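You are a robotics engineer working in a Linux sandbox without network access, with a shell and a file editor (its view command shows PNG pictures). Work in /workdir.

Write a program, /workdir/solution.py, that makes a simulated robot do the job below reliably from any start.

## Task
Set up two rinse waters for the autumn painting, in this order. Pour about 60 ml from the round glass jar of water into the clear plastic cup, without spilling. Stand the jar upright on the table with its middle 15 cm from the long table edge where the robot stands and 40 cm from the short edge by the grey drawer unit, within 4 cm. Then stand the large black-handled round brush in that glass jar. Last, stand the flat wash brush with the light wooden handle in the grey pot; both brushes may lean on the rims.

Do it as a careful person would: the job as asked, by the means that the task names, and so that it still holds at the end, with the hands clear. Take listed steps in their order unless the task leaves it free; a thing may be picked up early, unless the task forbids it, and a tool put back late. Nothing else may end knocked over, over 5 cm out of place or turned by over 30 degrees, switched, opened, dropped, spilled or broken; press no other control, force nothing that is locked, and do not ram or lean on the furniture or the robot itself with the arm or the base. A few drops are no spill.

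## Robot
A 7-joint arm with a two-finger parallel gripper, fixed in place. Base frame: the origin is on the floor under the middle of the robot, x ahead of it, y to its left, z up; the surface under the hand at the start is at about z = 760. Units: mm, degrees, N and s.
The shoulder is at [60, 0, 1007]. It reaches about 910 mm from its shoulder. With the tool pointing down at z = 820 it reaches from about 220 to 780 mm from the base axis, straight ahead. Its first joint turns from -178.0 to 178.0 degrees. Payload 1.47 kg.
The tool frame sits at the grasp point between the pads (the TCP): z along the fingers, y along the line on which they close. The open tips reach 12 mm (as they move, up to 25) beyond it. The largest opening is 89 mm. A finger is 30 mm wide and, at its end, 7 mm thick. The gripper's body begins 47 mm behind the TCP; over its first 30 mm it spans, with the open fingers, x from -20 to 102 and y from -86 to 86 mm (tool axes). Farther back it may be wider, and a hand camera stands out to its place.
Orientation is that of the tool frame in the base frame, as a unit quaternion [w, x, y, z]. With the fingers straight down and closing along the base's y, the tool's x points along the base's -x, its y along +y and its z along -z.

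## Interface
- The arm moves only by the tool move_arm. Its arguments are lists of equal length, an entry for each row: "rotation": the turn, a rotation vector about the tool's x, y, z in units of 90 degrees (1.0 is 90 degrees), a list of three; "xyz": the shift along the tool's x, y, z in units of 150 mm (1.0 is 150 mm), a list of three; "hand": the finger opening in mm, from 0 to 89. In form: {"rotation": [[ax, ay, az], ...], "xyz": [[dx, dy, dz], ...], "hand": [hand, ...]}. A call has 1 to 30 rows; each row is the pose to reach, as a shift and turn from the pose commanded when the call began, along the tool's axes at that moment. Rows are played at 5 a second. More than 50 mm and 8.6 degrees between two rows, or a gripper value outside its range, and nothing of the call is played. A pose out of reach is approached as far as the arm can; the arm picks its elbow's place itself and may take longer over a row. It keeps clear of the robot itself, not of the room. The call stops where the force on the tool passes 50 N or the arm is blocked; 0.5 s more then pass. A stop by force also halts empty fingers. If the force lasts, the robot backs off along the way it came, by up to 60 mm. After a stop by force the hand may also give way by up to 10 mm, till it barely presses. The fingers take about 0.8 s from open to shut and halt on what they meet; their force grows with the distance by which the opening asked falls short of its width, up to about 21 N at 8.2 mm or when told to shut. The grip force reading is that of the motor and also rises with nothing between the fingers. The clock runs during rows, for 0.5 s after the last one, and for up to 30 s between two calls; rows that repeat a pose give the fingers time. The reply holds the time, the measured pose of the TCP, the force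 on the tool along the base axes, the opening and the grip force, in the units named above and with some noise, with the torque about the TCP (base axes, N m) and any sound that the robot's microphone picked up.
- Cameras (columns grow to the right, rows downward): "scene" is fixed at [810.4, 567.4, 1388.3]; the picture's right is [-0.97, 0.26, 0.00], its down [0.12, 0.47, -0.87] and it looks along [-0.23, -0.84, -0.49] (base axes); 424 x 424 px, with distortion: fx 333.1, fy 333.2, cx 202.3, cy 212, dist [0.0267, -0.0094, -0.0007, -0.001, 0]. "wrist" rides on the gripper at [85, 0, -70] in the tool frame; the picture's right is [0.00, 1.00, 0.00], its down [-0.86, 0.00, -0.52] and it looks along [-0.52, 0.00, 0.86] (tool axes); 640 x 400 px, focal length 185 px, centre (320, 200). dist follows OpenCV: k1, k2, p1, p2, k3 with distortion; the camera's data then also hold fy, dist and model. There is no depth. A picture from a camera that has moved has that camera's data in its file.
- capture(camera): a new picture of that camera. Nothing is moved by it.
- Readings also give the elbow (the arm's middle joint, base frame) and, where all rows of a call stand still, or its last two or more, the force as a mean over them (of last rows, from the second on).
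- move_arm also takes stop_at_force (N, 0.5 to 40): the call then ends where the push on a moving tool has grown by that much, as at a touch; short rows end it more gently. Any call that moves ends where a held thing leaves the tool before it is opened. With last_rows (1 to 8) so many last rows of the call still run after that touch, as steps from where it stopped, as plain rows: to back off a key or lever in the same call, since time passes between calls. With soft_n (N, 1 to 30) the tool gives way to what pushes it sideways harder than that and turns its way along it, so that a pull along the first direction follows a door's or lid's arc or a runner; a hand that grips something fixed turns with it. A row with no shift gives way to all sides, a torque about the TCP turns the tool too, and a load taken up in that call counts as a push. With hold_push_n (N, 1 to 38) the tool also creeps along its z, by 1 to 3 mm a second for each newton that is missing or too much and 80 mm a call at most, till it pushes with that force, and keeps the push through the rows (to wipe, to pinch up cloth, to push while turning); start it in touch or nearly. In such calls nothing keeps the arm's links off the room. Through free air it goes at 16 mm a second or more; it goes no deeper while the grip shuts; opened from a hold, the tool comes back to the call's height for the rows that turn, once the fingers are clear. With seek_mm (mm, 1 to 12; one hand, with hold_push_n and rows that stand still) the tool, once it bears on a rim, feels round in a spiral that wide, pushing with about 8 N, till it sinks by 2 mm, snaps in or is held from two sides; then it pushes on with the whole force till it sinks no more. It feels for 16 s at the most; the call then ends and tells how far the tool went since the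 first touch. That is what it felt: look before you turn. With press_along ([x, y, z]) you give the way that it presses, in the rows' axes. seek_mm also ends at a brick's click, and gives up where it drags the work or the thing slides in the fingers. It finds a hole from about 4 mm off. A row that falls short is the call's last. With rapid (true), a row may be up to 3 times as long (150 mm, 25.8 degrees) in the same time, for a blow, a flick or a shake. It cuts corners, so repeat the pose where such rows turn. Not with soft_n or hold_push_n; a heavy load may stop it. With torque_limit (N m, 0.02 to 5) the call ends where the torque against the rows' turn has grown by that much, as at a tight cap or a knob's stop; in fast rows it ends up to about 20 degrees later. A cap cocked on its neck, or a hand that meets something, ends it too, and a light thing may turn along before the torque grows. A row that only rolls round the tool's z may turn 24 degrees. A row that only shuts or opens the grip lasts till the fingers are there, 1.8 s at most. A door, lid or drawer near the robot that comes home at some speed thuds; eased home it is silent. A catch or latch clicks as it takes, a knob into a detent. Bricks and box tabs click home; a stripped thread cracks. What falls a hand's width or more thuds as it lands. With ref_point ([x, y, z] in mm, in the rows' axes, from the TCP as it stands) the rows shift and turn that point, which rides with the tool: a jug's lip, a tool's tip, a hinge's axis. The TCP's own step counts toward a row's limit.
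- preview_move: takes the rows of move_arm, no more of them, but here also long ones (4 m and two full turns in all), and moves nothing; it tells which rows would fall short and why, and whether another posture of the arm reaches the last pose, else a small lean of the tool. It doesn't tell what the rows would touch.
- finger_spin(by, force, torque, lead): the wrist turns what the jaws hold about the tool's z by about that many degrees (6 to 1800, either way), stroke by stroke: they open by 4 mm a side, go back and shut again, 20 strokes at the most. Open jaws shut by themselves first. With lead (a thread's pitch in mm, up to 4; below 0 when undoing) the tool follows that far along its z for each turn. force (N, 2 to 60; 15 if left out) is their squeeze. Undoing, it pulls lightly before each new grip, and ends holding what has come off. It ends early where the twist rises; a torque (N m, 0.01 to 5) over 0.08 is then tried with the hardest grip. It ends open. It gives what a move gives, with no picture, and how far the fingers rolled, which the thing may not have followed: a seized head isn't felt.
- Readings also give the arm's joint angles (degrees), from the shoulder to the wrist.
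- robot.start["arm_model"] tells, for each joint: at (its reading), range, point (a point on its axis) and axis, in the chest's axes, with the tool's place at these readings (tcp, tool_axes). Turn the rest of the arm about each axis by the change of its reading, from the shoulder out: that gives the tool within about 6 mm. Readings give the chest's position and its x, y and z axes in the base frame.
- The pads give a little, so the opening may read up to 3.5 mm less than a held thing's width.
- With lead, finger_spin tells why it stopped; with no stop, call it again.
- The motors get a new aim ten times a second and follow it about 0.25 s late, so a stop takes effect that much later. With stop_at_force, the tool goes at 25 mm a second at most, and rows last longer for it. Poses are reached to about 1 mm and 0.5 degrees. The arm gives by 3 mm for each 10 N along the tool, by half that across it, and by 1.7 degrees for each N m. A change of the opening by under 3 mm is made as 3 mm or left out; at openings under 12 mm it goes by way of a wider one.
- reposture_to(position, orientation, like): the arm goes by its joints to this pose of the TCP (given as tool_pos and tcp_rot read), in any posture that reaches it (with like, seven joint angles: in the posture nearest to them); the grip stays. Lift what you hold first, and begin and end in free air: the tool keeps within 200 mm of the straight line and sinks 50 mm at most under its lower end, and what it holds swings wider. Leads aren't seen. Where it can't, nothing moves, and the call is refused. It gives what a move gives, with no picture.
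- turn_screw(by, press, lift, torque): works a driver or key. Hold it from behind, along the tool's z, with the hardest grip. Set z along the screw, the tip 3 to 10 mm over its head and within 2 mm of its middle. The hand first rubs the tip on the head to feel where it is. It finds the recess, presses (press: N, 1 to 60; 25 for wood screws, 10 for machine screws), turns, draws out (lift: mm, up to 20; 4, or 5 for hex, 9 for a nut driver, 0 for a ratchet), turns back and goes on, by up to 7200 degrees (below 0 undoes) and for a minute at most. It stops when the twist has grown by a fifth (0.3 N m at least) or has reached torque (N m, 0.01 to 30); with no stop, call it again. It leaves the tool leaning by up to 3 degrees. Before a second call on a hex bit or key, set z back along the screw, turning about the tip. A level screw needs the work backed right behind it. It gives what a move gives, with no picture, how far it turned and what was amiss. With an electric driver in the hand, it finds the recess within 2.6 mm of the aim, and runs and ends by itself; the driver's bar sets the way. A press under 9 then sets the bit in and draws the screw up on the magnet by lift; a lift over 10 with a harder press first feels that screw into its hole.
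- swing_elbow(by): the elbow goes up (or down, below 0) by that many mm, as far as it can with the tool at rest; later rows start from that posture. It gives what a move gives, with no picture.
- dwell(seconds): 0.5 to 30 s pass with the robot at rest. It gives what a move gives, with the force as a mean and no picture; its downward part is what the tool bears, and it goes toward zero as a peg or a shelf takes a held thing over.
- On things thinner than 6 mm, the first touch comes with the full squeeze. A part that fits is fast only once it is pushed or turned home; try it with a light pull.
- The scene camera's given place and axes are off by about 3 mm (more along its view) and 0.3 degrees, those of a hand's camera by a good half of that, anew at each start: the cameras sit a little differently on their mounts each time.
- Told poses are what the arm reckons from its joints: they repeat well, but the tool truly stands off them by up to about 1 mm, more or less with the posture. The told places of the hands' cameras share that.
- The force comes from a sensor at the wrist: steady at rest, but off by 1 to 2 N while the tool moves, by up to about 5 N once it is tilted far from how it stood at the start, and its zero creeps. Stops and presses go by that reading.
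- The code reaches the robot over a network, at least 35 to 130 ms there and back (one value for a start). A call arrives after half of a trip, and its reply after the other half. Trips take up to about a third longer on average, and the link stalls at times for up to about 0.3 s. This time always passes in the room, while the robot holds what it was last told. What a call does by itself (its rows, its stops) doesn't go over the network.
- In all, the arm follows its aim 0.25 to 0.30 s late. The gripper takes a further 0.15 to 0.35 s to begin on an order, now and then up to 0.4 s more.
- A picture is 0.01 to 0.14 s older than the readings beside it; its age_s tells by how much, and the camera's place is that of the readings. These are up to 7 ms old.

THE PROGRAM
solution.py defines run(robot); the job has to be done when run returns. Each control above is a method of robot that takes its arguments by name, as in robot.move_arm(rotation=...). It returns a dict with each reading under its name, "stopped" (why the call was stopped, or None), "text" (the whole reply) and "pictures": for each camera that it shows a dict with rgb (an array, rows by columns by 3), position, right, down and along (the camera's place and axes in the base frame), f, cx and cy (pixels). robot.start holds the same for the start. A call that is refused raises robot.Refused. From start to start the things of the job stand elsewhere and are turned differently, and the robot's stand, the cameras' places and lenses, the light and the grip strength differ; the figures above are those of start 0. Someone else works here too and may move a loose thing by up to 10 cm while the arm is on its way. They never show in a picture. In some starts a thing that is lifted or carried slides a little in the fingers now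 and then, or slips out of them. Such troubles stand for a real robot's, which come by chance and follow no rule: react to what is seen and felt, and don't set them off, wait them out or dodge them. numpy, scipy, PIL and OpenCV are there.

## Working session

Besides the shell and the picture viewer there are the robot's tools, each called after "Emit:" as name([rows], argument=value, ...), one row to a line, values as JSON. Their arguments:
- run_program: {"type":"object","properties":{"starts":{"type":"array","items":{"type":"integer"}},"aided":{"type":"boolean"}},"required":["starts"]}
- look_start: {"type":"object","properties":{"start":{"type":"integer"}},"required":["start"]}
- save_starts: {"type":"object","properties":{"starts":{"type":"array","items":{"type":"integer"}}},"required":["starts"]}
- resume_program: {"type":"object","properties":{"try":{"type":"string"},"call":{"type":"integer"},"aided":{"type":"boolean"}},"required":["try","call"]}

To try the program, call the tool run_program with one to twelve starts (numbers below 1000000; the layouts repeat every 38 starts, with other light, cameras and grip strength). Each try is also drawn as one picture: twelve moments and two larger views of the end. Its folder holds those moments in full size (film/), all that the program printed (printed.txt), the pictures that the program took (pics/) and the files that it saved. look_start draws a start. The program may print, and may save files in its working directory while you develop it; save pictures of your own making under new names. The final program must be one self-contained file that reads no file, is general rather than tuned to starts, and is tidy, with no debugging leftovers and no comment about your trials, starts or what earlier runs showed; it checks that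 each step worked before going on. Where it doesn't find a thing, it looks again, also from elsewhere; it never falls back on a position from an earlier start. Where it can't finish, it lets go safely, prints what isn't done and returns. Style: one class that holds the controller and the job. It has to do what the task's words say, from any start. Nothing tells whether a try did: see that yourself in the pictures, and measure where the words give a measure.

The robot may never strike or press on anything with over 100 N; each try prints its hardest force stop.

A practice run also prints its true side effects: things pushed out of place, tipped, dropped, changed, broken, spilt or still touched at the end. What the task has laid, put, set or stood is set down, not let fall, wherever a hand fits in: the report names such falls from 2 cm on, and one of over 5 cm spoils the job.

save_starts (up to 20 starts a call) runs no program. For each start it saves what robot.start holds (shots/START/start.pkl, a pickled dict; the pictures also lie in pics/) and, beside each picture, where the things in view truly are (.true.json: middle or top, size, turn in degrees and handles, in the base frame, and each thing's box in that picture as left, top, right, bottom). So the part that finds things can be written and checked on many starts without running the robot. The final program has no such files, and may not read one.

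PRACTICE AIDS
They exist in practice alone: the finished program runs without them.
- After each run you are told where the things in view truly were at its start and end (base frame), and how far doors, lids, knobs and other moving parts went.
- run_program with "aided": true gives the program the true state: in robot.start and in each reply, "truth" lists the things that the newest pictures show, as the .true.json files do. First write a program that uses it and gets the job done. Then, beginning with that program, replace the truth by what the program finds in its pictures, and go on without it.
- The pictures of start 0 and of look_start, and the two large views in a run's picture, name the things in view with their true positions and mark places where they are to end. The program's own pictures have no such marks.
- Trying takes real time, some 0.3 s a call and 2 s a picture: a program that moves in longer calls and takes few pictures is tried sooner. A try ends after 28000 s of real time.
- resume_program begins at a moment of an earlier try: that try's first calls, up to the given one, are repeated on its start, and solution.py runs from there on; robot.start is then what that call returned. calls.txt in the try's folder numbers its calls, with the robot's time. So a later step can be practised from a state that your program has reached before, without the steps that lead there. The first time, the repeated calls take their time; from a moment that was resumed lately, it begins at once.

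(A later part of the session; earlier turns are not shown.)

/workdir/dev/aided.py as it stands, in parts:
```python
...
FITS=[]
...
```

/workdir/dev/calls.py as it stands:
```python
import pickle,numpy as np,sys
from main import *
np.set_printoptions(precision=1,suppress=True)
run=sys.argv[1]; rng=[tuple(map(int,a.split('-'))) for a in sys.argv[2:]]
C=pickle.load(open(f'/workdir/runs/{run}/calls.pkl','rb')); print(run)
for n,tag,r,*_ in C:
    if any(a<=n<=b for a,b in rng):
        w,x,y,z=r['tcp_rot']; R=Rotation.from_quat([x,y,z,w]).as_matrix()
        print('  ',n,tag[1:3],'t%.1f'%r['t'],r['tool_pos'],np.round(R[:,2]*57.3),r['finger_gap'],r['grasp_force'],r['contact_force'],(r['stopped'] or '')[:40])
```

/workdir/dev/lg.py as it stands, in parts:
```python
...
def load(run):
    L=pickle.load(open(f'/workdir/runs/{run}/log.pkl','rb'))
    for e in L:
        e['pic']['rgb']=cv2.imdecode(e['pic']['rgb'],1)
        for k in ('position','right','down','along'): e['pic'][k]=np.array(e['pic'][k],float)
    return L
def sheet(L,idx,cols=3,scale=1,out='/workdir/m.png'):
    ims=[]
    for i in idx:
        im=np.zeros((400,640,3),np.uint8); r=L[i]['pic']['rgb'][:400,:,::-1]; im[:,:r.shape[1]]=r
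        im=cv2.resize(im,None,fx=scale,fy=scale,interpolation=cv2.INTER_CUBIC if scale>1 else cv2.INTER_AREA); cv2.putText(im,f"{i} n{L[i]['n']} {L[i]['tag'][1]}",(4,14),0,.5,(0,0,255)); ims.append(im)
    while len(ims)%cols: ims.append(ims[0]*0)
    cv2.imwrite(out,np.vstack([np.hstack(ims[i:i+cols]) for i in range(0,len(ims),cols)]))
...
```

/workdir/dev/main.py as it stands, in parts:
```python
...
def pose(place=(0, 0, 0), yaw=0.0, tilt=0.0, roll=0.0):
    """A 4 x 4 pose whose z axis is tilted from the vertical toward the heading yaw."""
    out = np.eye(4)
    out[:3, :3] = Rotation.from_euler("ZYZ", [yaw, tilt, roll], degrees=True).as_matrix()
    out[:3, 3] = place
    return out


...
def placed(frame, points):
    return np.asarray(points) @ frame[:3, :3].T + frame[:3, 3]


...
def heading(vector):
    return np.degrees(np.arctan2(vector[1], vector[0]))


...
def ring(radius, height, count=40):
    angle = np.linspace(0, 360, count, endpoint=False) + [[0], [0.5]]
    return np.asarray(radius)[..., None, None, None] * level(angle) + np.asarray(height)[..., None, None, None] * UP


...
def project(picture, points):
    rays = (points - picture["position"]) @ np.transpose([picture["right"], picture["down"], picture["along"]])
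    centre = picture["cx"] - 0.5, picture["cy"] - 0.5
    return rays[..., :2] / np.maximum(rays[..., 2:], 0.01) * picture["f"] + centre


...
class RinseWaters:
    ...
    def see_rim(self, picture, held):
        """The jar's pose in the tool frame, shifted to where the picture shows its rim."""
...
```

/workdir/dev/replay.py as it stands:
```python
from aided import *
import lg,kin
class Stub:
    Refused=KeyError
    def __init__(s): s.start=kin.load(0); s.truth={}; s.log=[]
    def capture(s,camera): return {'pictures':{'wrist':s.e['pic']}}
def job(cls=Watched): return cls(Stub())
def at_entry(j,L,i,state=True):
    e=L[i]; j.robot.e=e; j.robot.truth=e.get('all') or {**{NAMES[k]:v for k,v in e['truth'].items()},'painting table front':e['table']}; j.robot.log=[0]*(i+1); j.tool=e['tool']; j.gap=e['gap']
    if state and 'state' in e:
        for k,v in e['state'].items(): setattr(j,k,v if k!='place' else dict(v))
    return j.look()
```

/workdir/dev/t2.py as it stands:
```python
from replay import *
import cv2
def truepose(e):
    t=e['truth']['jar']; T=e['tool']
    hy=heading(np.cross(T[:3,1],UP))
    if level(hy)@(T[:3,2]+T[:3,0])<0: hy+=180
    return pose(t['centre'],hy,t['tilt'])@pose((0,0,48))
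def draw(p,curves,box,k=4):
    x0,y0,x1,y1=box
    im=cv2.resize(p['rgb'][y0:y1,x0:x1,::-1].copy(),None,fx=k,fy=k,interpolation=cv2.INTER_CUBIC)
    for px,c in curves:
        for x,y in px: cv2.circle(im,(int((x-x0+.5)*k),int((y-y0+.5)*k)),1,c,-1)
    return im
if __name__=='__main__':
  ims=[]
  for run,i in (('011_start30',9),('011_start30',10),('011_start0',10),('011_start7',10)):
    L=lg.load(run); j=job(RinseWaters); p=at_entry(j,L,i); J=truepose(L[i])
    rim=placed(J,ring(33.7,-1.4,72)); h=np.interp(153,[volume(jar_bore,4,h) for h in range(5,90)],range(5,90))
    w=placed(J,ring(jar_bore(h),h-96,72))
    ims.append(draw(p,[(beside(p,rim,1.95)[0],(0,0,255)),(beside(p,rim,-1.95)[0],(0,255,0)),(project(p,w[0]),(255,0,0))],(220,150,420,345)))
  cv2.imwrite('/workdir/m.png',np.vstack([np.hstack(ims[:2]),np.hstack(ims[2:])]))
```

```bash
cd /workdir/dev; python3 calls.py 016_start0 22-25 38-66 | cut -c1-170; python3 - <<'E'
from replay import *
L=lg.load('016_start0')
for i in range(13,26):
    e=L[i]; t=e['truth']['jar']; inv=np.linalg.inv(e['tool']); h=e['state']['held']
    print(i,e['n'],e['tag'][1],'true mid in tool',placed(inv,np.array(t['centre'],float)),'tilt',t['tilt'],'held-before mid',None if h is None else placed(h,(0,0,-48)))
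lg.sheet(L,[13,14,15,16,17,19],3,.8)
E
```

```text
016_start0
   22 ['grip', 'take_jar'] t40.8 [939.5, 14.7, 817.6] [ 48.  24. -20.] 84.8 21.4 [1.5, -0.5, -1.7] 
   24 ['follow', 'move'] t43.0 [939.8, 14.3, 851.6] [ 48.  24. -20.] 77.2 20.5 [2.0, 0.0, -1.5] stopped in row 4: the held thing left th
   25 ['grip', 'recover'] t44.0 [939.8, 14.3, 851.8] [ 48.  24. -20.] 88.8 0.1 [2.3, -0.4, -2.3] 
   38 ['grip', 'take_jar'] t63.7 [940.0, 14.7, 839.6] [ 48.  25. -19.] 80.5 20.8 [1.8, -0.8, -1.9] 
   39 ['follow', 'move'] t64.5 [936.3, 13.0, 839.6] [ 48.  25. -19.] 80.5 20.4 [2.7, -0.9, -1.8] 
   40 ['grip', 'take_jar'] t66.0 [936.3, 13.0, 839.6] [ 48.  25. -19.] 88.8 0.0 [2.3, -0.6, -1.8] 
   41 ['follow', 'move'] t68.0 [939.7, 14.6, 819.6] [ 48.  25. -20.] 88.8 0.0 [2.7, -0.7, -1.8] 
   42 ['grip', 'take_jar'] t69.7 [939.6, 14.3, 820.2] [ 48.  25. -20.] 85.5 20.8 [2.4, 1.6, 0.1] 
   44 ['follow', 'move'] t72.3 [940.0, 14.3, 852.0] [ 48.  25. -20.] 85.5 20.5 [2.3, -0.1, -4.9] 
   45 ['follow', 'move'] t76.2 [890.5, -96.4, 960.0] [ 48.  25. -20.] 85.5 21.0 [2.4, -0.4, -5.6] 
   46 ['follow', 'move'] t82.5 [333.1, -300.9, 954.2] [ 47.  27. -20.] 81.5 21.2 [2.3, -0.5, -4.9] 
   48 ['follow', 'move'] t86.4 [331.4, -304.0, 967.7] [ 16.   9. -54.] 80.5 18.0 [0.1, -0.2, -3.4] 
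   50 ['follow', 'move'] t90.3 [336.5, -300.9, 966.8] [ 46.  26. -22.] 80.5 18.0 [1.7, -0.4, -4.8] 
   52 ['follow', 'move'] t93.5 [303.5, -373.7, 994.6] [ 46.  26. -22.] 80.5 18.5 [1.9, -0.6, -5.0] 
   53 ['follow', 'move'] t96.7 [383.9, -494.5, 994.3] [ 47. -12. -31.] 80.5 17.8 [1.0, -0.4, -5.9] 
   55 ['follow', 'move'] t99.4 [384.8, -496.7, 868.6] [ 45. -12. -33.] 80.5 17.9 [0.9, -0.3, -5.8] 
   56 ['feel', 'set_jar_down'] t101.8 [384.7, -496.1, 844.3] [ 45. -12. -33.] 80.5 17.7 [0.7, -0.5, -6.3] 
   57 ['follow', 'move'] t104.0 [383.4, -495.4, 994.4] [ 46. -12. -32.] 80.5 17.8 [0.8, 0.3, -5.8] 
   58 ['follow', 'move'] t105.7 [383.4, -495.6, 993.6] [ 46. -12. -32.] 80.5 17.9 [0.9, -0.6, -6.1] 
   59 ['follow', 'move'] t108.7 [338.7, -299.9, 989.9] [ 41.  24. -32.] 80.5 17.3 [1.7, -0.2, -4.8] 
   61 ['follow', 'move'] t110.9 [305.0, -372.1, 994.4] [ 41.  24. -32.] 80.5 18.2 [1.4, -0.3, -4.8] 
   62 ['follow', 'move'] t114.0 [385.0, -496.5, 993.3] [ 45. -12. -33.] 79.2 20.4 [0.8, -0.6, -5.7] 
   64 ['follow', 'move'] t116.6 [387.6, -496.2, 871.2] [ 45. -12. -34.] 79.2 20.4 [0.6, 0.0, -5.8] 
   65 ['feel', 'set_jar_down'] t119.0 [386.9, -496.9, 845.0] [ 45. -12. -34.] 79.2 20.4 [0.9, -0.4, -5.7] 
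   66 ['follow', 'move'] t121.8 [387.1, -496.6, 996.5] [ 45. -12. -34.] 77.2 20.9 [0.5, -0.4, -6.0] 
13 43 take_jar true mid in tool [-11.2  -0.5   4.8] tilt 0 held-before mid [-8.  -0.3  5. ]
14 47 track_jar true mid in tool [-24.4  -0.2   6.6] tilt 1 held-before mid [-10.7  -0.2   4.7]
15 49 pour true mid in tool [-27.8   0.2   8.3] tilt 46 held-before mid [-23.7  -0.7   7.7]
16 51 track_jar true mid in tool [-27.3   0.1   9.2] tilt 3 held-before mid [-23.7  -0.7   7.7]
17 54 track_jar true mid in tool [-27.6   0.3   9.3] tilt 7 held-before mid [-40.9  -0.3  23.9]
18 60 track_jar true mid in tool [-28.3   0.1   9.8] tilt 9 held-before mid [-40.8  -0.4  24. ]
19 63 track_jar true mid in tool [-31.   -0.2  10.3] tilt 8 held-before mid [-40.8  -0.4  24. ]
20 69 track_jar true mid in tool [-36.3   0.6  11.4] tilt 7 held-before mid [-43.2  -0.7  24.1]
21 72 track_jar true mid in tool [-41.6  -0.1  13.7] tilt 3 held-before mid [-47.7  -0.1  25.5]
22 78 track_jar true mid in tool [-40.9   0.8  14.1] tilt 5 held-before mid [-53.7  -0.6  26.9]
23 81 track_jar true mid in tool [-41.    1.   13.3] tilt 5 held-before mid [-53.7  -0.6  26.9]
24 87 track_jar true mid in tool [-44.3   0.3  14.5] tilt 3 held-before mid [-54.    0.5  28.6]
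25 90 track_jar true mid in tool [-43.9   0.4  15.6] tilt 4 held-before mid [-56.9   0.4  28.6]
```

View /workdir/m.png

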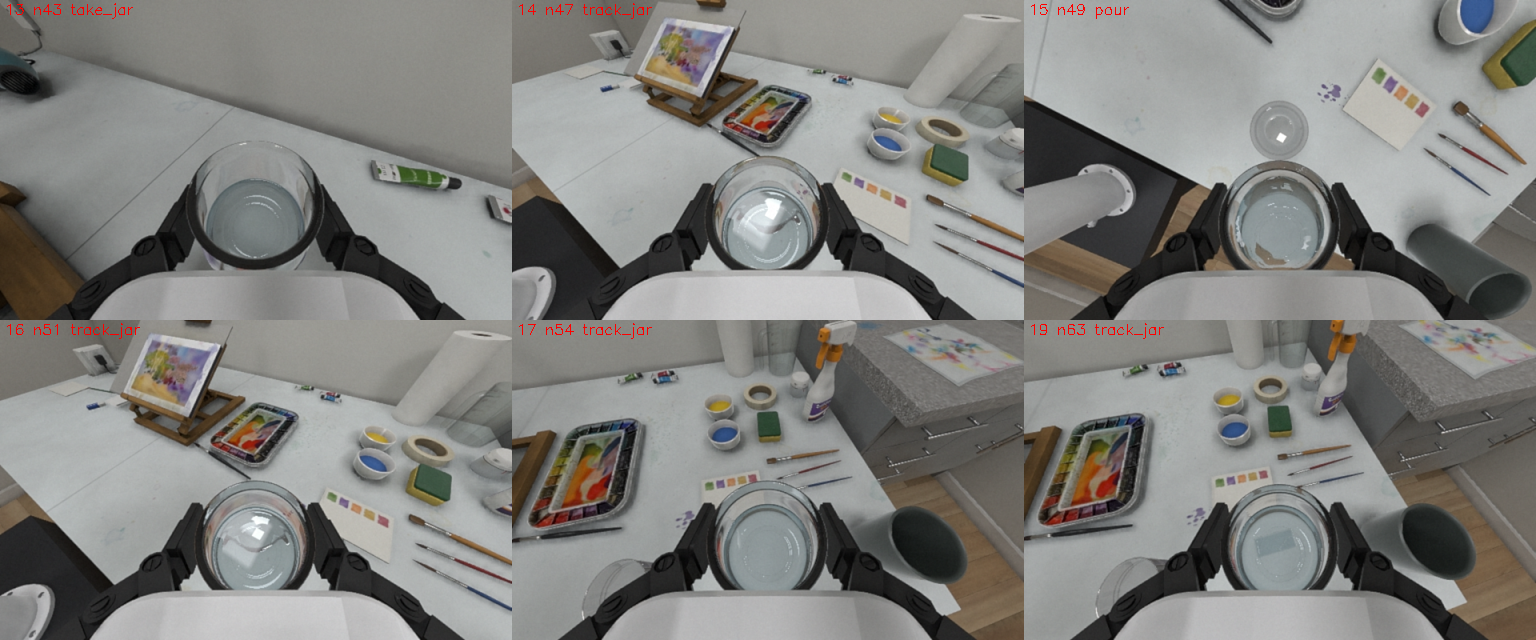

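```bash
cd /workdir/dev; cat t3.py | head -40; cat > t15.py <<'E'
from replay import *
import cv2
L=lg.load('016_start0'); j=job(Watched); ims=[]
for i in (13,14,16,17,20,22):
    p=at_entry(j,L,i); e=L[i]; t=e['truth']['jar']; k=4
    im=cv2.resize(p['rgb'][:,:,::-1].copy(),None,fx=k,fy=k,interpolation=cv2.INTER_CUBIC)
    hd=heading(j.tool[:3,2]); sg=1 if i<15 else -1 
    J=pose(t['centre'],hd,sg*t['tilt'])@pose((0,0,48))
    def draw(J,col):
        for q in project(p,placed(J,ring(35.6,-1.4,40)[0]))*k+1.5: cv2.circle(im,tuple(q.round().astype(int)),2,col,-1)
    draw(J,(0,255,0))
    if i>13:
        if i>16: j.held=np.linalg.inv(j.tool)@J
        h=j.see_rim(p,j.held); print(i,FITS[-1],(np.linalg.inv(j.tool)@J)[:3,3],j.held[:3,3],h[:3,3]); draw(j.tool@h,(0,0,255))
    ims.append(im[165*k:345*k,235*k:405*k])
cv2.imwrite('/workdir/m.png',cv2.resize(np.vstack([np.hstack(ims[:3]),np.hstack(ims[3:])]),None,fx=.72,fy=.72,interpolation=cv2.INTER_AREA))
E
python3 t15.py
```

```text
from t2 import *
import glob
f=lambda H:(H[:3,3],'%.1f'%np.degrees(np.arctan2(H[2,2],H[0,2])))
for run in sorted(glob.glob('/workdir/runs/01*')):
    run=run.split('/')[-1]; L=lg.load(run); j=job(RinseWaters); h0=None
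    pics=[at_entry(j,L,i,False) for i in range(4)]; j.fit_camera(pics); print(run,j.camera-CAMERA,'%.2f'%FITS[-1]); sl=[]
    for i,e in enumerate(L):
        T=e['tool']
        if 70<e['gap']<88 and 'jar' in e['truth']:
            p=at_entry(j,L,i,False); J=truepose(e); H=np.linalg.inv(T)@J; t=e['truth']['jar']['tilt']
            if h0 is None:
                held=j.upright(T,np.array(e['truth']['jar']['centre'][:2])) if e['truth']['jar']['centre'][2]<810 else H
                S=j.see_rim(p,held); h0=j.see_water(p,S,[0],np.arange(12,75,.2))[1]; j.held=j.gripped=S; j.in_jar=V=volume(jar_bore,4,h0)
                print(i,'grip true',*f(H),'seen',*f(S),'h %.1f V %.0f'%(h0,V),'%.2f'%FITS[-1])
            elif t<15:
                r=j.track_jar(); print(i,'   up true',*f(H),'seen',*f(j.held),r,'%.2f'%FITS[-1])
            else:
                S=j.see_rim(p,j.held); sh,ray=(S-j.held)[:3,3],j.camera-j.held[:3,3]; sl.append(np.linalg.norm(sh-.75*ray*(sh@ray)/(ray@ray))); j.in_jar=V-(100 if run=='011_start30' else 60)
    print('   shifts',np.array(sl))
14 0.5271277799066936 [20.8  0.  -9.4] [ 34.4  -0.  -11.8] [ 21.6  -0.4 -10.4]
16 0.4830090078491582 [ 16.    0.3 -11.3] [ 20.8  -0.5 -10.2] [ 2.6 -1.  -2.8]
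17 0.4566929082305495 [  9.3   0.3 -21.3] [  9.3   0.3 -21.3] [-0.1 -0.7 -4.6]
20 0.4060113945891604 [ -1.2   0.9 -21.4] [ -1.2   0.9 -21.4] [-9.   0.2 -3. ]
22 0.47367027052083166 [ -4.9   1.2 -17.8] [ -4.9   1.2 -17.8] [-15.3   0.5  -3.1]
```

View /workdir/m.png

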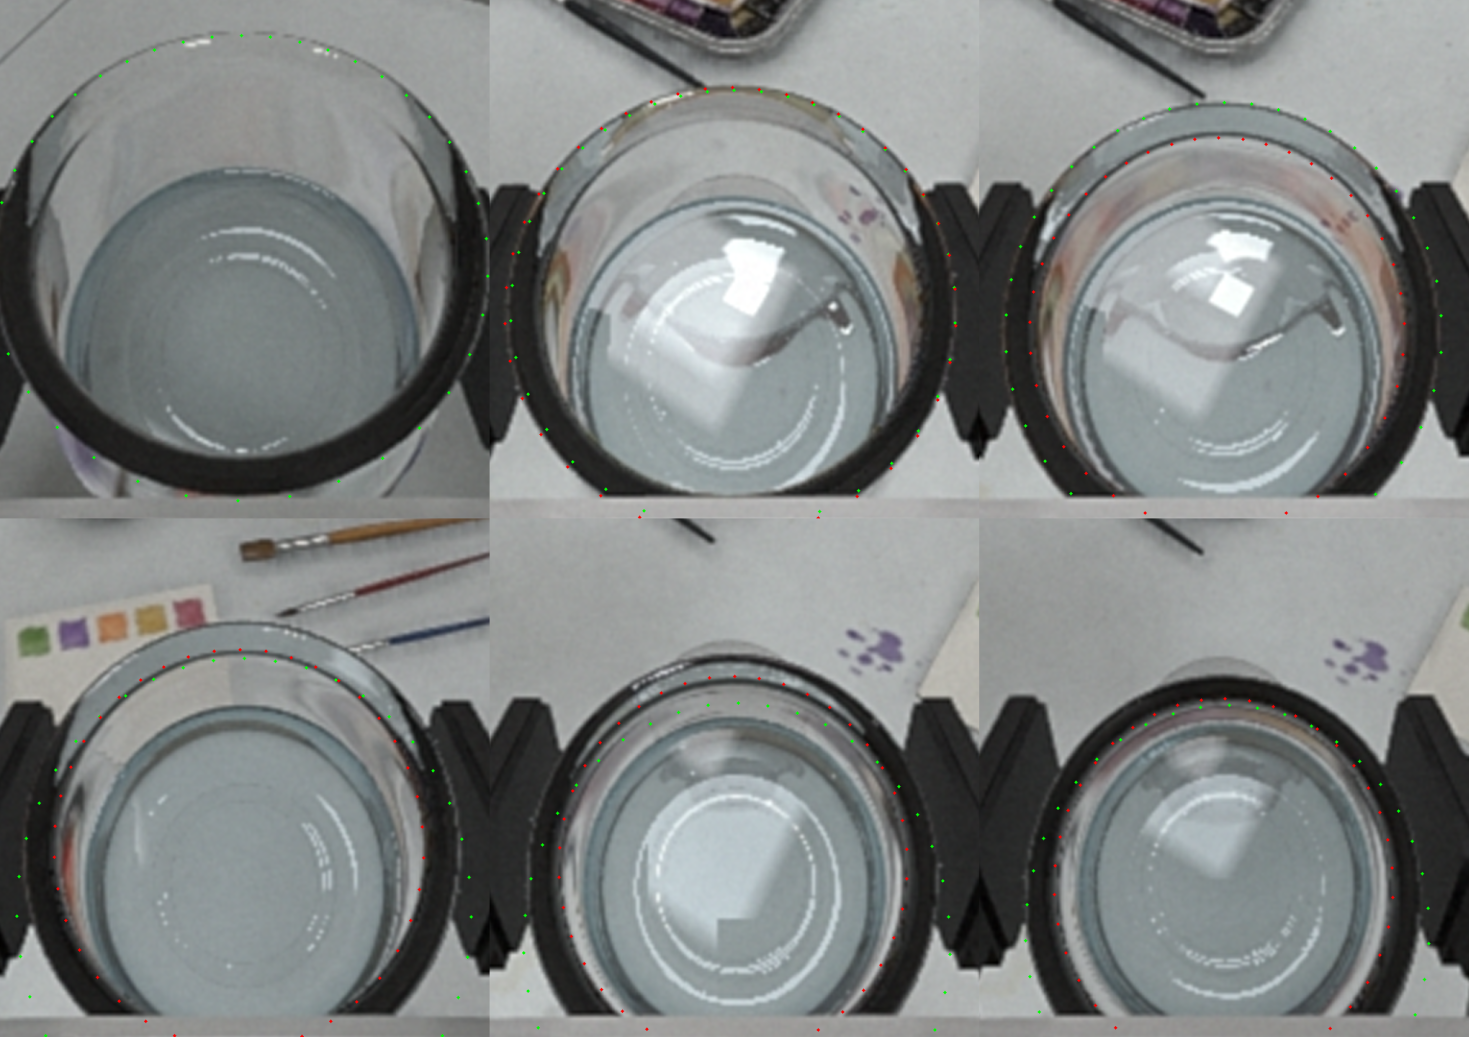

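```bash
cd /workdir/dev; cat t2.py; cat > t16.py <<'E'
from replay import *
import glob,os
def data():
    if os.path.exists('/tmp/jar.pkl'): return pickle.load(open('/tmp/jar.pkl','rb'))
    D=[]
    for d in sorted(glob.glob('/workdir/runs/01[2-9]_*')):
        if not os.path.exists(d+'/log.pkl') or '015_' in d: continue
        run=os.path.basename(d); L=lg.load(run); g0=None
        for i,e in enumerate(L):
            st=e.get('state') or {}
            if e['tag'][1]=='take_jar' and e['hand']==0: g0=e
            if st.get('load')=='jar' and 'jar' in e['truth']:
                D.append(dict(e,run=run,i=i,gap0=g0['gap'],mid0=placed(np.linalg.inv(g0['tool']),np.array(g0['truth']['jar']['centre'],float))))
    pickle.dump(D,open('/tmp/jar.pkl','wb')); return D
if __name__=='__main__':
  last=None
  for e in data():
    mid=placed(np.linalg.inv(e['tool']),np.array(e['truth']['jar']['centre'],float)); G=e['state']['gripped']
    d=(mid-e['mid0'])@G[:3,:3]
    if last is None or last[0]!=e['run'] or np.abs(d-last[1]).max()>1.8: print(e['run'],e['i'],e['tag'][1],'gap',e['gap0'],e['gap'],'slide fwd/side/up',d,'t%.0f'%e['reply']['t'])
    last=e['run'],d
E
python3 t16.py
```

```text
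from replay import *
import cv2
def truepose(e):
    t=e['truth']['jar']; T=e['tool']
    hy=heading(np.cross(T[:3,1],UP))
    if level(hy)@(T[:3,2]+T[:3,0])<0: hy+=180
    return pose(t['centre'],hy,t['tilt'])@pose((0,0,48))
def draw(p,curves,box,k=4):
    x0,y0,x1,y1=box
    im=cv2.resize(p['rgb'][y0:y1,x0:x1,::-1].copy(),None,fx=k,fy=k,interpolation=cv2.INTER_CUBIC)
    for px,c in curves:
        for x,y in px: cv2.circle(im,(int((x-x0+.5)*k),int((y-y0+.5)*k)),1,c,-1)
    return im
if __name__=='__main__':
  ims=[]
  for run,i in (('011_start30',9),('011_start30',10),('011_start0',10),('011_start7',10)):
    L=lg.load(run); j=job(RinseWaters); p=at_entry(j,L,i); J=truepose(L[i])
    rim=placed(J,ring(33.7,-1.4,72)); h=np.interp(153,[volume(jar_bore,4,h) for h in range(5,90)],range(5,90))
    w=placed(J,ring(jar_bore(h),h-96,72))
    ims.append(draw(p,[(beside(p,rim,1.95)[0],(0,0,255)),(beside(p,rim,-1.95)[0],(0,255,0)),(project(p,w[0]),(255,0,0))],(220,150,420,345)))
  cv2.imwrite('/workdir/m.png',np.vstack([np.hstack(ims[:2]),np.hstack(ims[2:])]))
012_start0 10 track_jar gap 84.8 84.8 slide fwd/side/up [ 0.2 -0.5 -0.7] t51
012_start0 11 pour gap 84.8 84.0 slide fwd/side/up [ 0.2 -0.9 -2.7] t54
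012_start0 14 pour gap 84.8 82.5 slide fwd/side/up [ 2.4 -1.  -8.6] t72
012_start30 10 track_jar gap 86.4 84.7 slide fwd/side/up [ 3.1 -0.6 -1.7] t81
012_start30 15 track_jar gap 86.4 81.9 slide fwd/side/up [ 8.1 -0.6 -6.4] t110
012_start34 10 track_jar gap 85.1 82.3 slide fwd/side/up [  0.7  -1.2 -10.8] t87
013_start13 10 track_jar gap 84.8 84.8 slide fwd/side/up [ 0.5  0.1 -0.4] t62
013_start2 10 track_jar gap 84.7 84.7 slide fwd/side/up [-1.  -1.5 -1.4] t75
013_start30 10 track_jar gap 86.4 84.0 slide fwd/side/up [ 3.9 -0.7 -3.8] t83
013_start30 13 pour gap 86.4 81.6 slide fwd/side/up [ 7.8  0.3 -6.3] t97
013_start34 10 track_jar gap 85.1 85.1 slide fwd/side/up [ 0.3 -1.3  0.3] t90
013_start34 15 track_jar gap 85.1 81.5 slide fwd/side/up [  1.   -1.7 -11.9] t127
013_start7 10 track_jar gap 84.8 84.8 slide fwd/side/up [ 0.2  0.5 -0.2] t76
014_start22 9 track_jar gap 86.4 86.4 slide fwd/side/up [ 0.  -1.  -0.2] t69
014_start31 9 track_jar gap 85.2 85.2 slide fwd/side/up [-0.7 -0.4  0.8] t75
014_start31 13 pour gap 85.2 84.0 slide fwd/side/up [ 1.4 -0.1 -3.8] t94
014_start31 14 track_jar gap 85.2 80.8 slide fwd/side/up [  2.5  -0.3 -16.4] t107
014_start35 9 track_jar gap 85.1 85.1 slide fwd/side/up [-0.4 -1.  -1. ] t54
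016_start0 14 track_jar gap 85.5 81.5 slide fwd/side/up [ -2.9  -0.3 -13. ] t82
016_start0 15 pour gap 85.5 80.5 slide fwd/side/up [ -2.5  -0.7 -16.7] t86
016_start0 19 track_jar gap 85.5 79.2 slide fwd/side/up [ -1.7  -0.3 -20.4] t114
016_start0 20 track_jar gap 85.5 77.2 slide fwd/side/up [ -2.5  -1.1 -25.8] t128
016_start0 21 track_jar gap 85.5 75.2 slide fwd/side/up [ -2.1  -0.5 -31.5] t133
016_start0 24 track_jar gap 85.5 74.0 slide fwd/side/up [ -2.3  -0.9 -34.4] t163
016_start0 28 track_jar gap 85.5 74.0 slide fwd/side/up [  0.3  -0.6 -34.9] t197
016_start11 9 track_jar gap 86.5 86.5 slide fwd/side/up [ 0.6  0.1 -0.3] t82
016_start22 9 track_jar gap 85.1 85.1 slide fwd/side/up [0.7 0.  0.5] t78
016_start27 9 track_jar gap 85.3 85.3 slide fwd/side/up [0.5 0.7 0.2] t72
016_start31 9 track_jar gap 86.4 83.6 slide fwd/side/up [ 5.4 -0.3 -5.2] t78
016_start31 13 track_jar gap 86.4 80.4 slide fwd/side/up [ 10.2   0.3 -10.7] t104
```

```bash
cd /workdir && cat solution.py && wc -l dev/main.py && sed -n 1,420p dev/main.py
```

```text
import sys; sys.path.insert(0,'/workdir/dev')
import aided
def run(robot): aided.run(robot,aided.Watched)
1283 dev/main.py
"""Sets up two rinse waters: pours from the jar into the cup, parks the jar, stands two brushes.

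Everything is found with the hand camera, by fitting known outlines to its pictures. Moves are
tried on a model of the arm and the room before they are made. Units: mm, degrees, ml.
"""
import cv2
import numpy as np
from scipy import optimize
from scipy.spatial.transform import Rotation

TABLE = 760.0                 # height of the table top
PARK = (150.0, 398.0)         # the jar's place, from the long and the short table edge
DOSE = 60.0                   # to be poured
FIRST_DOSE = 42.0             # the first pour aims low; the rest is topped up by sight
OPEN, NARROW, SHUT = 89.0, 20.0, 0.0
UP = np.array([0.0, 0.0, 1.0])
AIR = TABLE + 300.0           # from this height on the hand is clear of what stands on the table
CARRY = TABLE + 235.0         # the height of the jar's rim on its way
SIDES = range(-150, 151, 15)  # headings from which the jar may be brought
UNFIT = 1000.0                # the cost of a route that can't be taken

# Vessels: height, outer radius at the rim, and the jar's outer radius over its height.
JAR_H, JAR_R = 96.0, 35.0
CUP_H, CUP_R = 96.0, 40.0
POT_H, POT_R = 120.0, 50.0
JAR_WALL = ([0, 4, 10, 20, 33, 55, 70, 83, 96], [29, 34, 38.5, 42, 43.5, 42.2, 40.3, 38, 35])
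BULK = {"jar": (41, TABLE + JAR_H), "cup": (CUP_R, TABLE + CUP_H), "pot": (POT_R, TABLE + POT_H)}
LIP_AHEAD = -6.0              # the lip's place past the cup's middle: the stream carries forward
POUR_LAG = 3.7                # a brief pour needs this much more tilt than a standing one
TOP_UP_LEAD = 1.3             # a repeated pour runs on as if it were this much steeper

# Brushes: where handle, ferrule and bristles end (from the butt), the grip's distance from the end
# that goes into the vessel, the fingers' opening, and the hand's least lean that clears the vessel.
BRUSHES = {"round brush": {"vessel": "jar", "bristles down": True, "parts": (158, 202, 235),
                           "grip": 172, "opening": 17, "lean": 0},
           "flat brush": {"vessel": "pot", "bristles down": False, "parts": (142, 184, 210),
                          "grip": 160, "opening": 21, "lean": 5}}
HANDLE = ([0, 0.79, 1], [2.4, 5.95, 4.7])     # a handle's half width along its length
# How a brush leans in a vessel: the floor's height, the foot's distance from the middle, the lean.
SEATS = {"jar": (9.0, 22.0, 27.5), "pot": (13.0, 34.0, 33.0)}

# Table places are given from the corner by the drawer unit: across the table, along it.
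SEARCH = {"jar": [(660, 560), (680, 740), (640, 380), (330, 560), (170, 400)],
          "cup": [(150, 650), (200, 800), (200, 480), (450, 560)],
          "pot": [(170, 200), (220, 350), (400, 200)],
          "round brush": [(300, 700), (220, 520), (480, 660), (220, 850), (220, 250)],
          "flat brush": [(330, 170), (200, 300), (460, 260), (200, 100), (220, 560)]}
# Keep-out boxes of the room: (from, to) across the table, along it and in height.
ROOM = np.array([
    (0, 950, 0, 1900, 0, 760), (345, 660, 595, 805, 0, 780),              # table, palette
    (465, 720, 165, 290, 0, 803), (620, 700, 40, 125, 0, 825),            # sponge and tape, timer
    (485, 575, 15, 135, 0, 985), (780, 950, 20, 300, 0, 1045),            # spray bottle, paper roll
    (335, 950, -900, -33, 0, 906), (935, 1100, -900, 1900, 0, 2500),      # drawer unit, wall
    (315, 665, 850, 1110, 0, 808), (690, 950, 1100, 1900, 0, 900),        # easel foot, things behind it
    (325, 390, 838, 1265, 0, 850), (390, 450, 846, 1265, 0, 892),         # ledge, sloping drawing board
    (450, 510, 846, 1265, 0, 931), (510, 570, 846, 1265, 865, 968),
    (570, 622, 846, 1265, 915, 996), (500, 740, 925, 1050, 0, 1060)], float)
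DISHES = ((500, 355, 45, 803), (620, 355, 45, 803))              # table place, radius, top
COLUMNS = ((60, 0, 68, 1070), (-121, 159, 35, 2000))             # the robot's foot and pole, base frame

# The hand in the tool frame: balls that cover it (x, y, z, radius), its camera, and the
# outline of a fully open finger as that camera sees it.
HAND = np.array([
    (0, 0, -250, 46), (0, 0, -205, 42), (0, 0, -165, 42), (0, -42, -168, 14),
    (0, 20, -125, 38), (0, -20, -125, 38), (0, 24, -92, 33), (0, -24, -92, 33),
    (0, 30, -62, 25), (0, -30, -62, 25), (-42, 0, -110, 22), (-42, 0, -90, 22),
    (90, 0, -80, 20), (58, 0, -105, 10)], float)
CAMERA = np.array([85.0, 0.0, -70.0])
FINGER = np.array([(14.2, 53.5, -23.7), (14.2, 52, 11.8), (14.2, 45, 11.5), (-14, 44.4, 11.2), (-15.7, 45, -24.5)])


class Setback(Exception):
    """A step did not work out."""


# -------------------------------------------------------------------- poses

def pose(place=(0, 0, 0), yaw=0.0, tilt=0.0, roll=0.0):
    """A 4 x 4 pose whose z axis is tilted from the vertical toward the heading yaw."""
    out = np.eye(4)
    out[:3, :3] = Rotation.from_euler("ZYZ", [yaw, tilt, roll], degrees=True).as_matrix()
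    out[:3, 3] = place
    return out


def pointing(place, yaw, pitch):
    """The tool pointing pitch degrees below the heading yaw, with its camera on top."""
    return pose(place, yaw, 90 + pitch, 180)


def shifted(start, by):
    out = np.array(start)
    out[..., :3, 3] += by
    return out


def backed(tool, by):
    return shifted(tool, -by * tool[:3, 2])


def placed(frame, points):
    return np.asarray(points) @ frame[:3, :3].T + frame[:3, 3]


def between(a, b, parts):
    """Poses on the straight way from a to b (single or stacked), at the given fractions."""
    parts = np.asarray(parts, float)
    turn = Rotation.from_matrix((np.swapaxes(a[..., :3, :3], -1, -2) @ b[..., :3, :3]).reshape(-1, 3, 3))
    steps = turn.as_rotvec().reshape(a.shape[:-2] + (1, 3)) * parts[:, None]
    out = np.repeat(a[..., None, :, :], len(parts), -3)
    out[..., :3, :3] = out[..., :3, :3] @ Rotation.from_rotvec(steps.reshape(-1, 3)).as_matrix().reshape(
        steps.shape + (3,))
    out[..., :3, 3] += (b - a)[..., None, :3, 3] * parts[:, None]
    return out


def apart(a, b):
    """Distance and angle between two poses."""
    angle = Rotation.from_matrix(a[:3, :3].T @ b[:3, :3]).magnitude()
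    return np.linalg.norm(a[:3, 3] - b[:3, 3]), np.degrees(angle)


def heading(vector):
    return np.degrees(np.arctan2(vector[1], vector[0]))


def level(yaw):
    yaw = np.radians(yaw)
    return np.stack([np.cos(yaw), np.sin(yaw), 0 * yaw], -1)


def at(xy, z):
    xy = np.asarray(xy, float)
    return np.stack(np.broadcast_arrays(xy[..., 0], xy[..., 1], z), -1)


def wrapped(angle):
    return (angle + 180.0) % 360.0 - 180.0


# -------------------------------------------------------------------- vessels and water

def jar_bore(height):
    return np.interp(height, *JAR_WALL) - np.interp(height, (30, JAR_H), (2.2, 3.3))


def cup_bore(height):
    return 26.0 + 0.11 * height


def volume(bore, floor, height):
    return np.pi * np.mean(bore(np.linspace(floor, height, 60)) ** 2) * (height - floor) / 1000


def height_in_jar(amount):
    heights = np.arange(4.0, JAR_H, 2)
    return np.interp(amount, [volume(jar_bore, 4, height) for height in heights], heights)


def tilt_that_keeps(amount):
    """The jar's tilt at which that much water stays in it."""
    h, tilts = np.arange(4.5, JAR_H), np.arange(89.0, 10, -1)
    edge = jar_bore(JAR_H) - (JAR_H - h) / np.tan(np.radians(tilts))[:, None]
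    x = np.clip(edge / jar_bore(h), -1, 1)
    kept = np.sum(jar_bore(h) ** 2 * (np.arccos(x) - x * np.sqrt(1 - x * x)), 1) / 1000
    return np.interp(amount, kept, tilts)


def lip_height(tilt, ahead, clear=13.0):
    """How far over the cup's rim the jar's lip must be for the jar's wall to clear that rim."""
    h = np.linspace(0, JAR_H, 49)
    out, down = np.interp(h, *JAR_WALL) - JAR_R, JAR_H - h
    sin, cos = np.sin(np.radians(tilt)), np.cos(np.radians(tilt))
    inside = out * cos - down * sin + ahead + CUP_R + 2
    room = np.sqrt(np.maximum(clear ** 2 - np.minimum(inside, 0) ** 2, 0))
    return np.max((out * sin + down * cos + room)[inside > -clear])


# -------------------------------------------------------------------- pictures
# A curve is an array (..., 2, points, 3): its points, and points a little further along it.

def ring(radius, height, count=40):
    angle = np.linspace(0, 360, count, endpoint=False) + [[0], [0.5]]
    return np.asarray(radius)[..., None, None, None] * level(angle) + np.asarray(height)[..., None, None, None] * UP


def polyline(corners, count=10):
    corners = np.asarray(corners, float)
    parts = (np.arange(count) + 1.0) / (count + 1) + [[0], [0.001]]
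    return (corners[:-1, None] + parts[:, None, :, None] * np.diff(corners, axis=0)[:, None]).reshape(2, -1, 3)


def project(picture, points):
    rays = (points - picture["position"]) @ np.transpose([picture["right"], picture["down"], picture["along"]])
    centre = picture["cx"] - 0.5, picture["cy"] - 0.5
    return rays[..., :2] / np.maximum(rays[..., 2:], 0.01) * picture["f"] + centre


def sample(image, pixels):
    """The image's values at the pixel places; zero outside it."""
    flat = np.clip(pixels.reshape(-1, 2), -10, 5000).astype(np.float32)
    rows = np.resize(flat, (len(flat) // 1024 + 1, 1024, 2))
    values = cv2.remap(image, rows, None, cv2.INTER_LINEAR).reshape(-1, *image.shape[2:])
    return values[:len(flat)].reshape(pixels.shape[:-1] + image.shape[2:])


def beside(picture, curve, aside=0.0):
    """Pixel places that many mm to the right of a curve, and its normals there."""
    pixels = project(picture, curve)
    normal = (pixels[..., 1, :, ::-1] - pixels[..., 0, :, ::-1]) * (-1, 1)
    normal /= np.linalg.norm(normal, axis=-1, keepdims=True) + 1e-9
    depth = np.maximum((curve[..., 0, :, :] - picture["position"]) @ picture["along"], 1.0)
    return pixels[..., 0, :, :] + normal * (aside * picture["f"] / depth)[..., None], normal


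def outline(picture, curve, aside=0.0):
    """How well the picture's edges follow a curve, 1 at best."""
    pixels, normal = beside(picture, curve, aside)
    seen, (x, y) = sample(picture["edges"], pixels), np.moveaxis(normal, -1, 0)
    return np.mean(seen[..., 0] * (x * x - y * y) + 2 * seen[..., 1] * x * y, -1)


def contrast(picture, curve, channel, reach=0.8, aside=0.0):
    """How much brighter it is right of a curve than left of it, reach pixels away; 1 at best."""
    pixels, normal = beside(picture, curve, aside)
    sides = np.array([pixels + reach * normal, pixels - reach * normal])
    right, left = sample(picture["colour"], sides)[..., channel]
    return np.mean(np.tanh((right - left) / 0.35) * (sample(picture["clear"], sides).min(0) > 0.99), -1)


def develop(picture, covers):
    """Adds log colours, edge directions and the part that the covers (convex bodies) leave clear."""
    clear = np.ones(picture["rgb"].shape[:2], np.float32)
    for cover in covers:
        cv2.fillConvexPoly(clear, cv2.convexHull(project(picture, cover).round().astype(np.int32)), 0)
    colour = cv2.GaussianBlur(np.log(picture["rgb"].astype(np.float32) + 15), (0, 0), 0.7)
    dy, dx = np.gradient(colour, axis=(0, 1))
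    power = np.sum(dx * dx + dy * dy, 2)
    scale = 0.6 * power + 1.2 * cv2.GaussianBlur(power, (0, 0), 2.0) + 12 * np.percentile(power, 30) + 1e-5
    edges = np.dstack([np.sum(dx * dx - dy * dy, 2), np.sum(2 * dx * dy, 2)]) / scale[..., None]
    edges = cv2.GaussianBlur(edges.astype(np.float32), (0, 0), 0.6)
    return {**picture, "clear": clear, "colour": colour, "all edges": edges, "edges": edges * clear[..., None]}


def unmasked(picture):
    return {**picture, "clear": np.ones_like(picture["clear"]), "edges": picture["all edges"]}


def grid(*axes):
    return np.stack(np.meshgrid(*axes, indexing="ij"), -1).reshape(-1, len(axes))


def best_fit(score, candidates, step):
    """The best fit near the most promising candidates, searched in steps of that size; also its score."""
    offsets = grid(*[(-1, 0, 1)] * len(step)) * step
    for _ in range(3):
        values = np.concatenate([score(candidates[k:k + 2000]) for k in range(0, len(candidates), 2000)])
        leaders = candidates[np.argsort(-values)[:16]]
        candidates = np.unique(np.round(leaders[:, None] + offsets, 3).reshape(-1, len(step)), axis=0)
    found = optimize.minimize(lambda x: -score(x[None])[0], leaders[0], method="Nelder-Mead", options={
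        "initial_simplex": leaders[0] + np.vstack([np.zeros(len(step)), np.diag(step) / 2]),
        "xatol": 0.03, "fatol": 1.0})
    return found.x, -found.fun


def vessel_tint(picture, name, spots):
    """How far the colours at the spots are from those of that vessel; 0 where they agree."""
    radius, height, (darkest, lightest), blue = {"jar": (24, 22, (-0.55, -0.05), 0.045),
                                                 "cup": (20, 8, (-0.75, 0.0), 0.015),
                                                 "pot": (34, POT_H, (-3.0, -0.8), 0.02)}[name]
    pixels = project(picture, at(spots, TABLE)[:, None] + ring(radius, height, 11)[0])
    tones = sample(picture["colour"], pixels) - picture["white"]
    light = tones.mean(-1)
    hue = np.hypot(tones[..., 2] - tones[..., 0] - blue, 2 * (tones[..., 1] - light))
    wrong = 2 * np.maximum(hue - 0.06, 0) + np.abs(light - np.clip(light, darkest, lightest))
    return np.median(wrong * (sample(picture["clear"], pixels) > 0.99), 1)


def vessel_score(picture, name, spots):
    """How much the picture looks like that vessel standing at each of the spots."""
    feet = at(spots, TABLE)[:, None, None]
    if name == "jar":
        rim, levels = feet + ring(33.7, JAR_H - 1.4), np.arange(16.0, 62, 4)
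        water = outline(picture, feet[:, None] + ring(jar_bore(levels), levels, 20)).max(1)
        dark_rim = 0.4 * contrast(picture, rim, 1, 1, 1.95) - 0.6 * contrast(picture, rim, 1, 1, -1.95)
        fit = 0.25 * outline(picture, rim, 1.95) + 0.5 * dark_rim + 0.25 * water
    elif name == "cup":
        rim = feet + ring(CUP_R, CUP_H - 1)
        fit = 0.7 * outline(picture, rim) + 0.3 * outline(picture, feet + ring(28.5, 1))
    else:
        rim = feet + ring(POT_R - 1, POT_H - 1)
        fit = outline(picture, rim)
    shown = sample(picture["clear"], project(picture, rim[:, 0])).mean(1)
    return fit / np.maximum(shown, 0.7) - vessel_tint(picture, name, spots)


def brush_colour(picture, name):
    """An image that is 1 where the colour is that brush's, -1 where it is not, 0 where hidden."""
    red, green, blue = np.moveaxis(picture["colour"] - picture["white"], -1, 0)
    if name == "round brush":
        like = np.minimum((-green - 0.7) / 0.2, (0.3 - np.abs(red - blue)) / 0.08)
    else:
        like = np.minimum((green - blue - 0.14) / 0.06, (red - green - 0.08) / 0.06)
    return (np.tanh(like) * picture["clear"]).astype(np.float32)


def brush_score(picture, like, name, butts, ways):
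    """How much the picture looks like that brush running from each butt along each way."""
    handle, ferrule, _ = BRUSHES[name]["parts"]
    shaft = np.linspace(4, handle - 3, 13)
    total = weight = 0.0
    for along, aside, share in ((shaft, 0, 0.42), (shaft[::2], 10, -0.14), (shaft[::2], -10, -0.14),
                                (np.linspace(handle + 3, ferrule - 3, 5), 0, -0.15),
                                (np.array([-3, -7, -12]), 0, -0.07), (ferrule + np.array([4, 10, 16]), 0, 0.08)):
        curve = butts[:, None, None] + (along + [[0], [1]])[..., None] * ways[:, None, None]
        pixels = beside(picture, curve, aside)[0]
        total += share * sample(like, pixels).mean(-1)
        weight += abs(share) * sample(picture["clear"], pixels).mean(-1)
    return total / (0.55 * weight + 0.45)


class RinseWaters:
    """The arm's controller and the job."""

    def __init__(self, robot):
        self.robot = robot
        self.hand = OPEN
        self.note(robot.start)
        model = robot.start["arm_model"]
        chest = np.array(robot.start["chest position"])
        self.joint_zero = np.array(model["at"])
        self.joint_axis = np.array(model["axis"]) / np.linalg.norm(model["axis"], axis=1)[:, None]
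        self.joint_point = np.array(model["point"]) + chest
        self.joint_range = np.array(model["range"])
        self.joint_range[3], self.joint_range[5] = (-15, 165), (-92, 140)    # short of folding onto itself
        self.tool_zero = pose(np.array(model["tcp"]) + chest)
        self.tool_zero[:3, :3] = Rotation.from_matrix(np.transpose(model["tool_axes"])).as_matrix()
        self.random = np.random.default_rng(0)
        self.camera = CAMERA          # the hand camera's place in the tool frame
        self.corner = None            # pose of the table corner: x across the table, y along it
        self.place = {}               # where the vessels were last seen to stand
        self.lying = {}               # where the brushes were last seen, or a thing was lost
        self.load = None              # the name of what is in the hand
        self.held = None              # its pose in the tool frame
        self.gripped = None           # that pose when the jar was gripped
        self.butt_down = False        # which end of the held brush is to go down
        self.way_back = None          # the route on which the held brush was picked up
        self.in_jar = self.in_cup = 0.0
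        self.steepest = None          # the jar's tilt at the last pour
        self.tries = 0                # failed tries at the present step

    # ---------------------------------------------------------------- motion

    def note(self, reply):
        w, x, y, z = reply["tcp_rot"]
        self.tool = pose(reply["tool_pos"])
        self.tool[:3, :3] = Rotation.from_quat([x, y, z, w]).as_matrix()
        self.joints = np.array(reply["joint angles"])
        self.gap = reply["finger_gap"]
        self.stopped = reply.get("stopped")

    def play(self, rows, **options):
        """Plays tool poses as rows; returns why the arm stopped, or None."""
        for first in range(0, len(rows), 30):
            local = np.linalg.inv(self.tool) @ np.array(rows[first:first + 30])
            self.note(self.robot.move_arm(
                rotation=(Rotation.from_matrix(local[:, :3, :3]).as_rotvec() / (np.pi / 2)).tolist(),
                xyz=(local[:, :3, 3] / 150).tolist(), hand=[float(self.hand)] * len(local), **options))
            self.check_load()
            if self.stopped:
                break
        return self.stopped

    def check_load(self):
        if self.load and (self.gap < (60 if self.load == "jar" else 2.5) or "left the tool" in str(self.stopped)):
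            name, self.load = self.load, None
            self.lying[name] = self.tool[:2, 3]
            raise Setback(f"the {name} left the fingers")

    def move(self, *stations, step=42.0, turn=7.5, smooth=False):
        """Goes through the stations in straight lines; smooth legs start and end gently."""
        rows, last = [], self.tool
        for number, station in enumerate(stations, 1):
            length, angle = apart(last, station)
            if length < 0.01 and angle < 0.01 and number < len(stations):
                continue
            count = int(np.ceil(max(length / step, angle / turn, 0.5) * (1.6 if smooth else 1)))
            parts = np.arange(1, count + 1) / count
            rows += list(between(last, station, (1 - np.cos(np.pi * parts)) / 2 if smooth else parts))
            last = station
            if smooth or number == len(stations):
                self.follow(rows)
                rows = []

    def follow(self, rows):
        if self.play(rows):
            raise Setback(f"the arm stopped: {self.stopped}")
        length, angle = apart(self.tool, rows[-1])
        if length > 12 or angle > 4:
            raise Setback("the arm fell short of its aim")

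    def feel(self, target, force):
        """Creeps toward the target; tells whether something was touched on the way."""
        count = int(apart(self.tool, target)[0] / 3) + 1
        return bool(self.play(between(self.tool, target, np.arange(1, count + 1) / count), stop_at_force=force))

    def grip(self, opening):
        self.hand = opening
        self.play([self.tool])

    def release(self, opening):
        self.load = None
        self.grip(opening)

    def take_posture(self, target, joints):
        x, y, z, w = Rotation.from_matrix(target[:3, :3]).as_quat()
        self.note(self.robot.reposture_to(position=target[:3, 3].tolist(), orientation=[w, x, y, z],
                                          like=joints.tolist()))
        self.check_load()
        if self.stopped:
```

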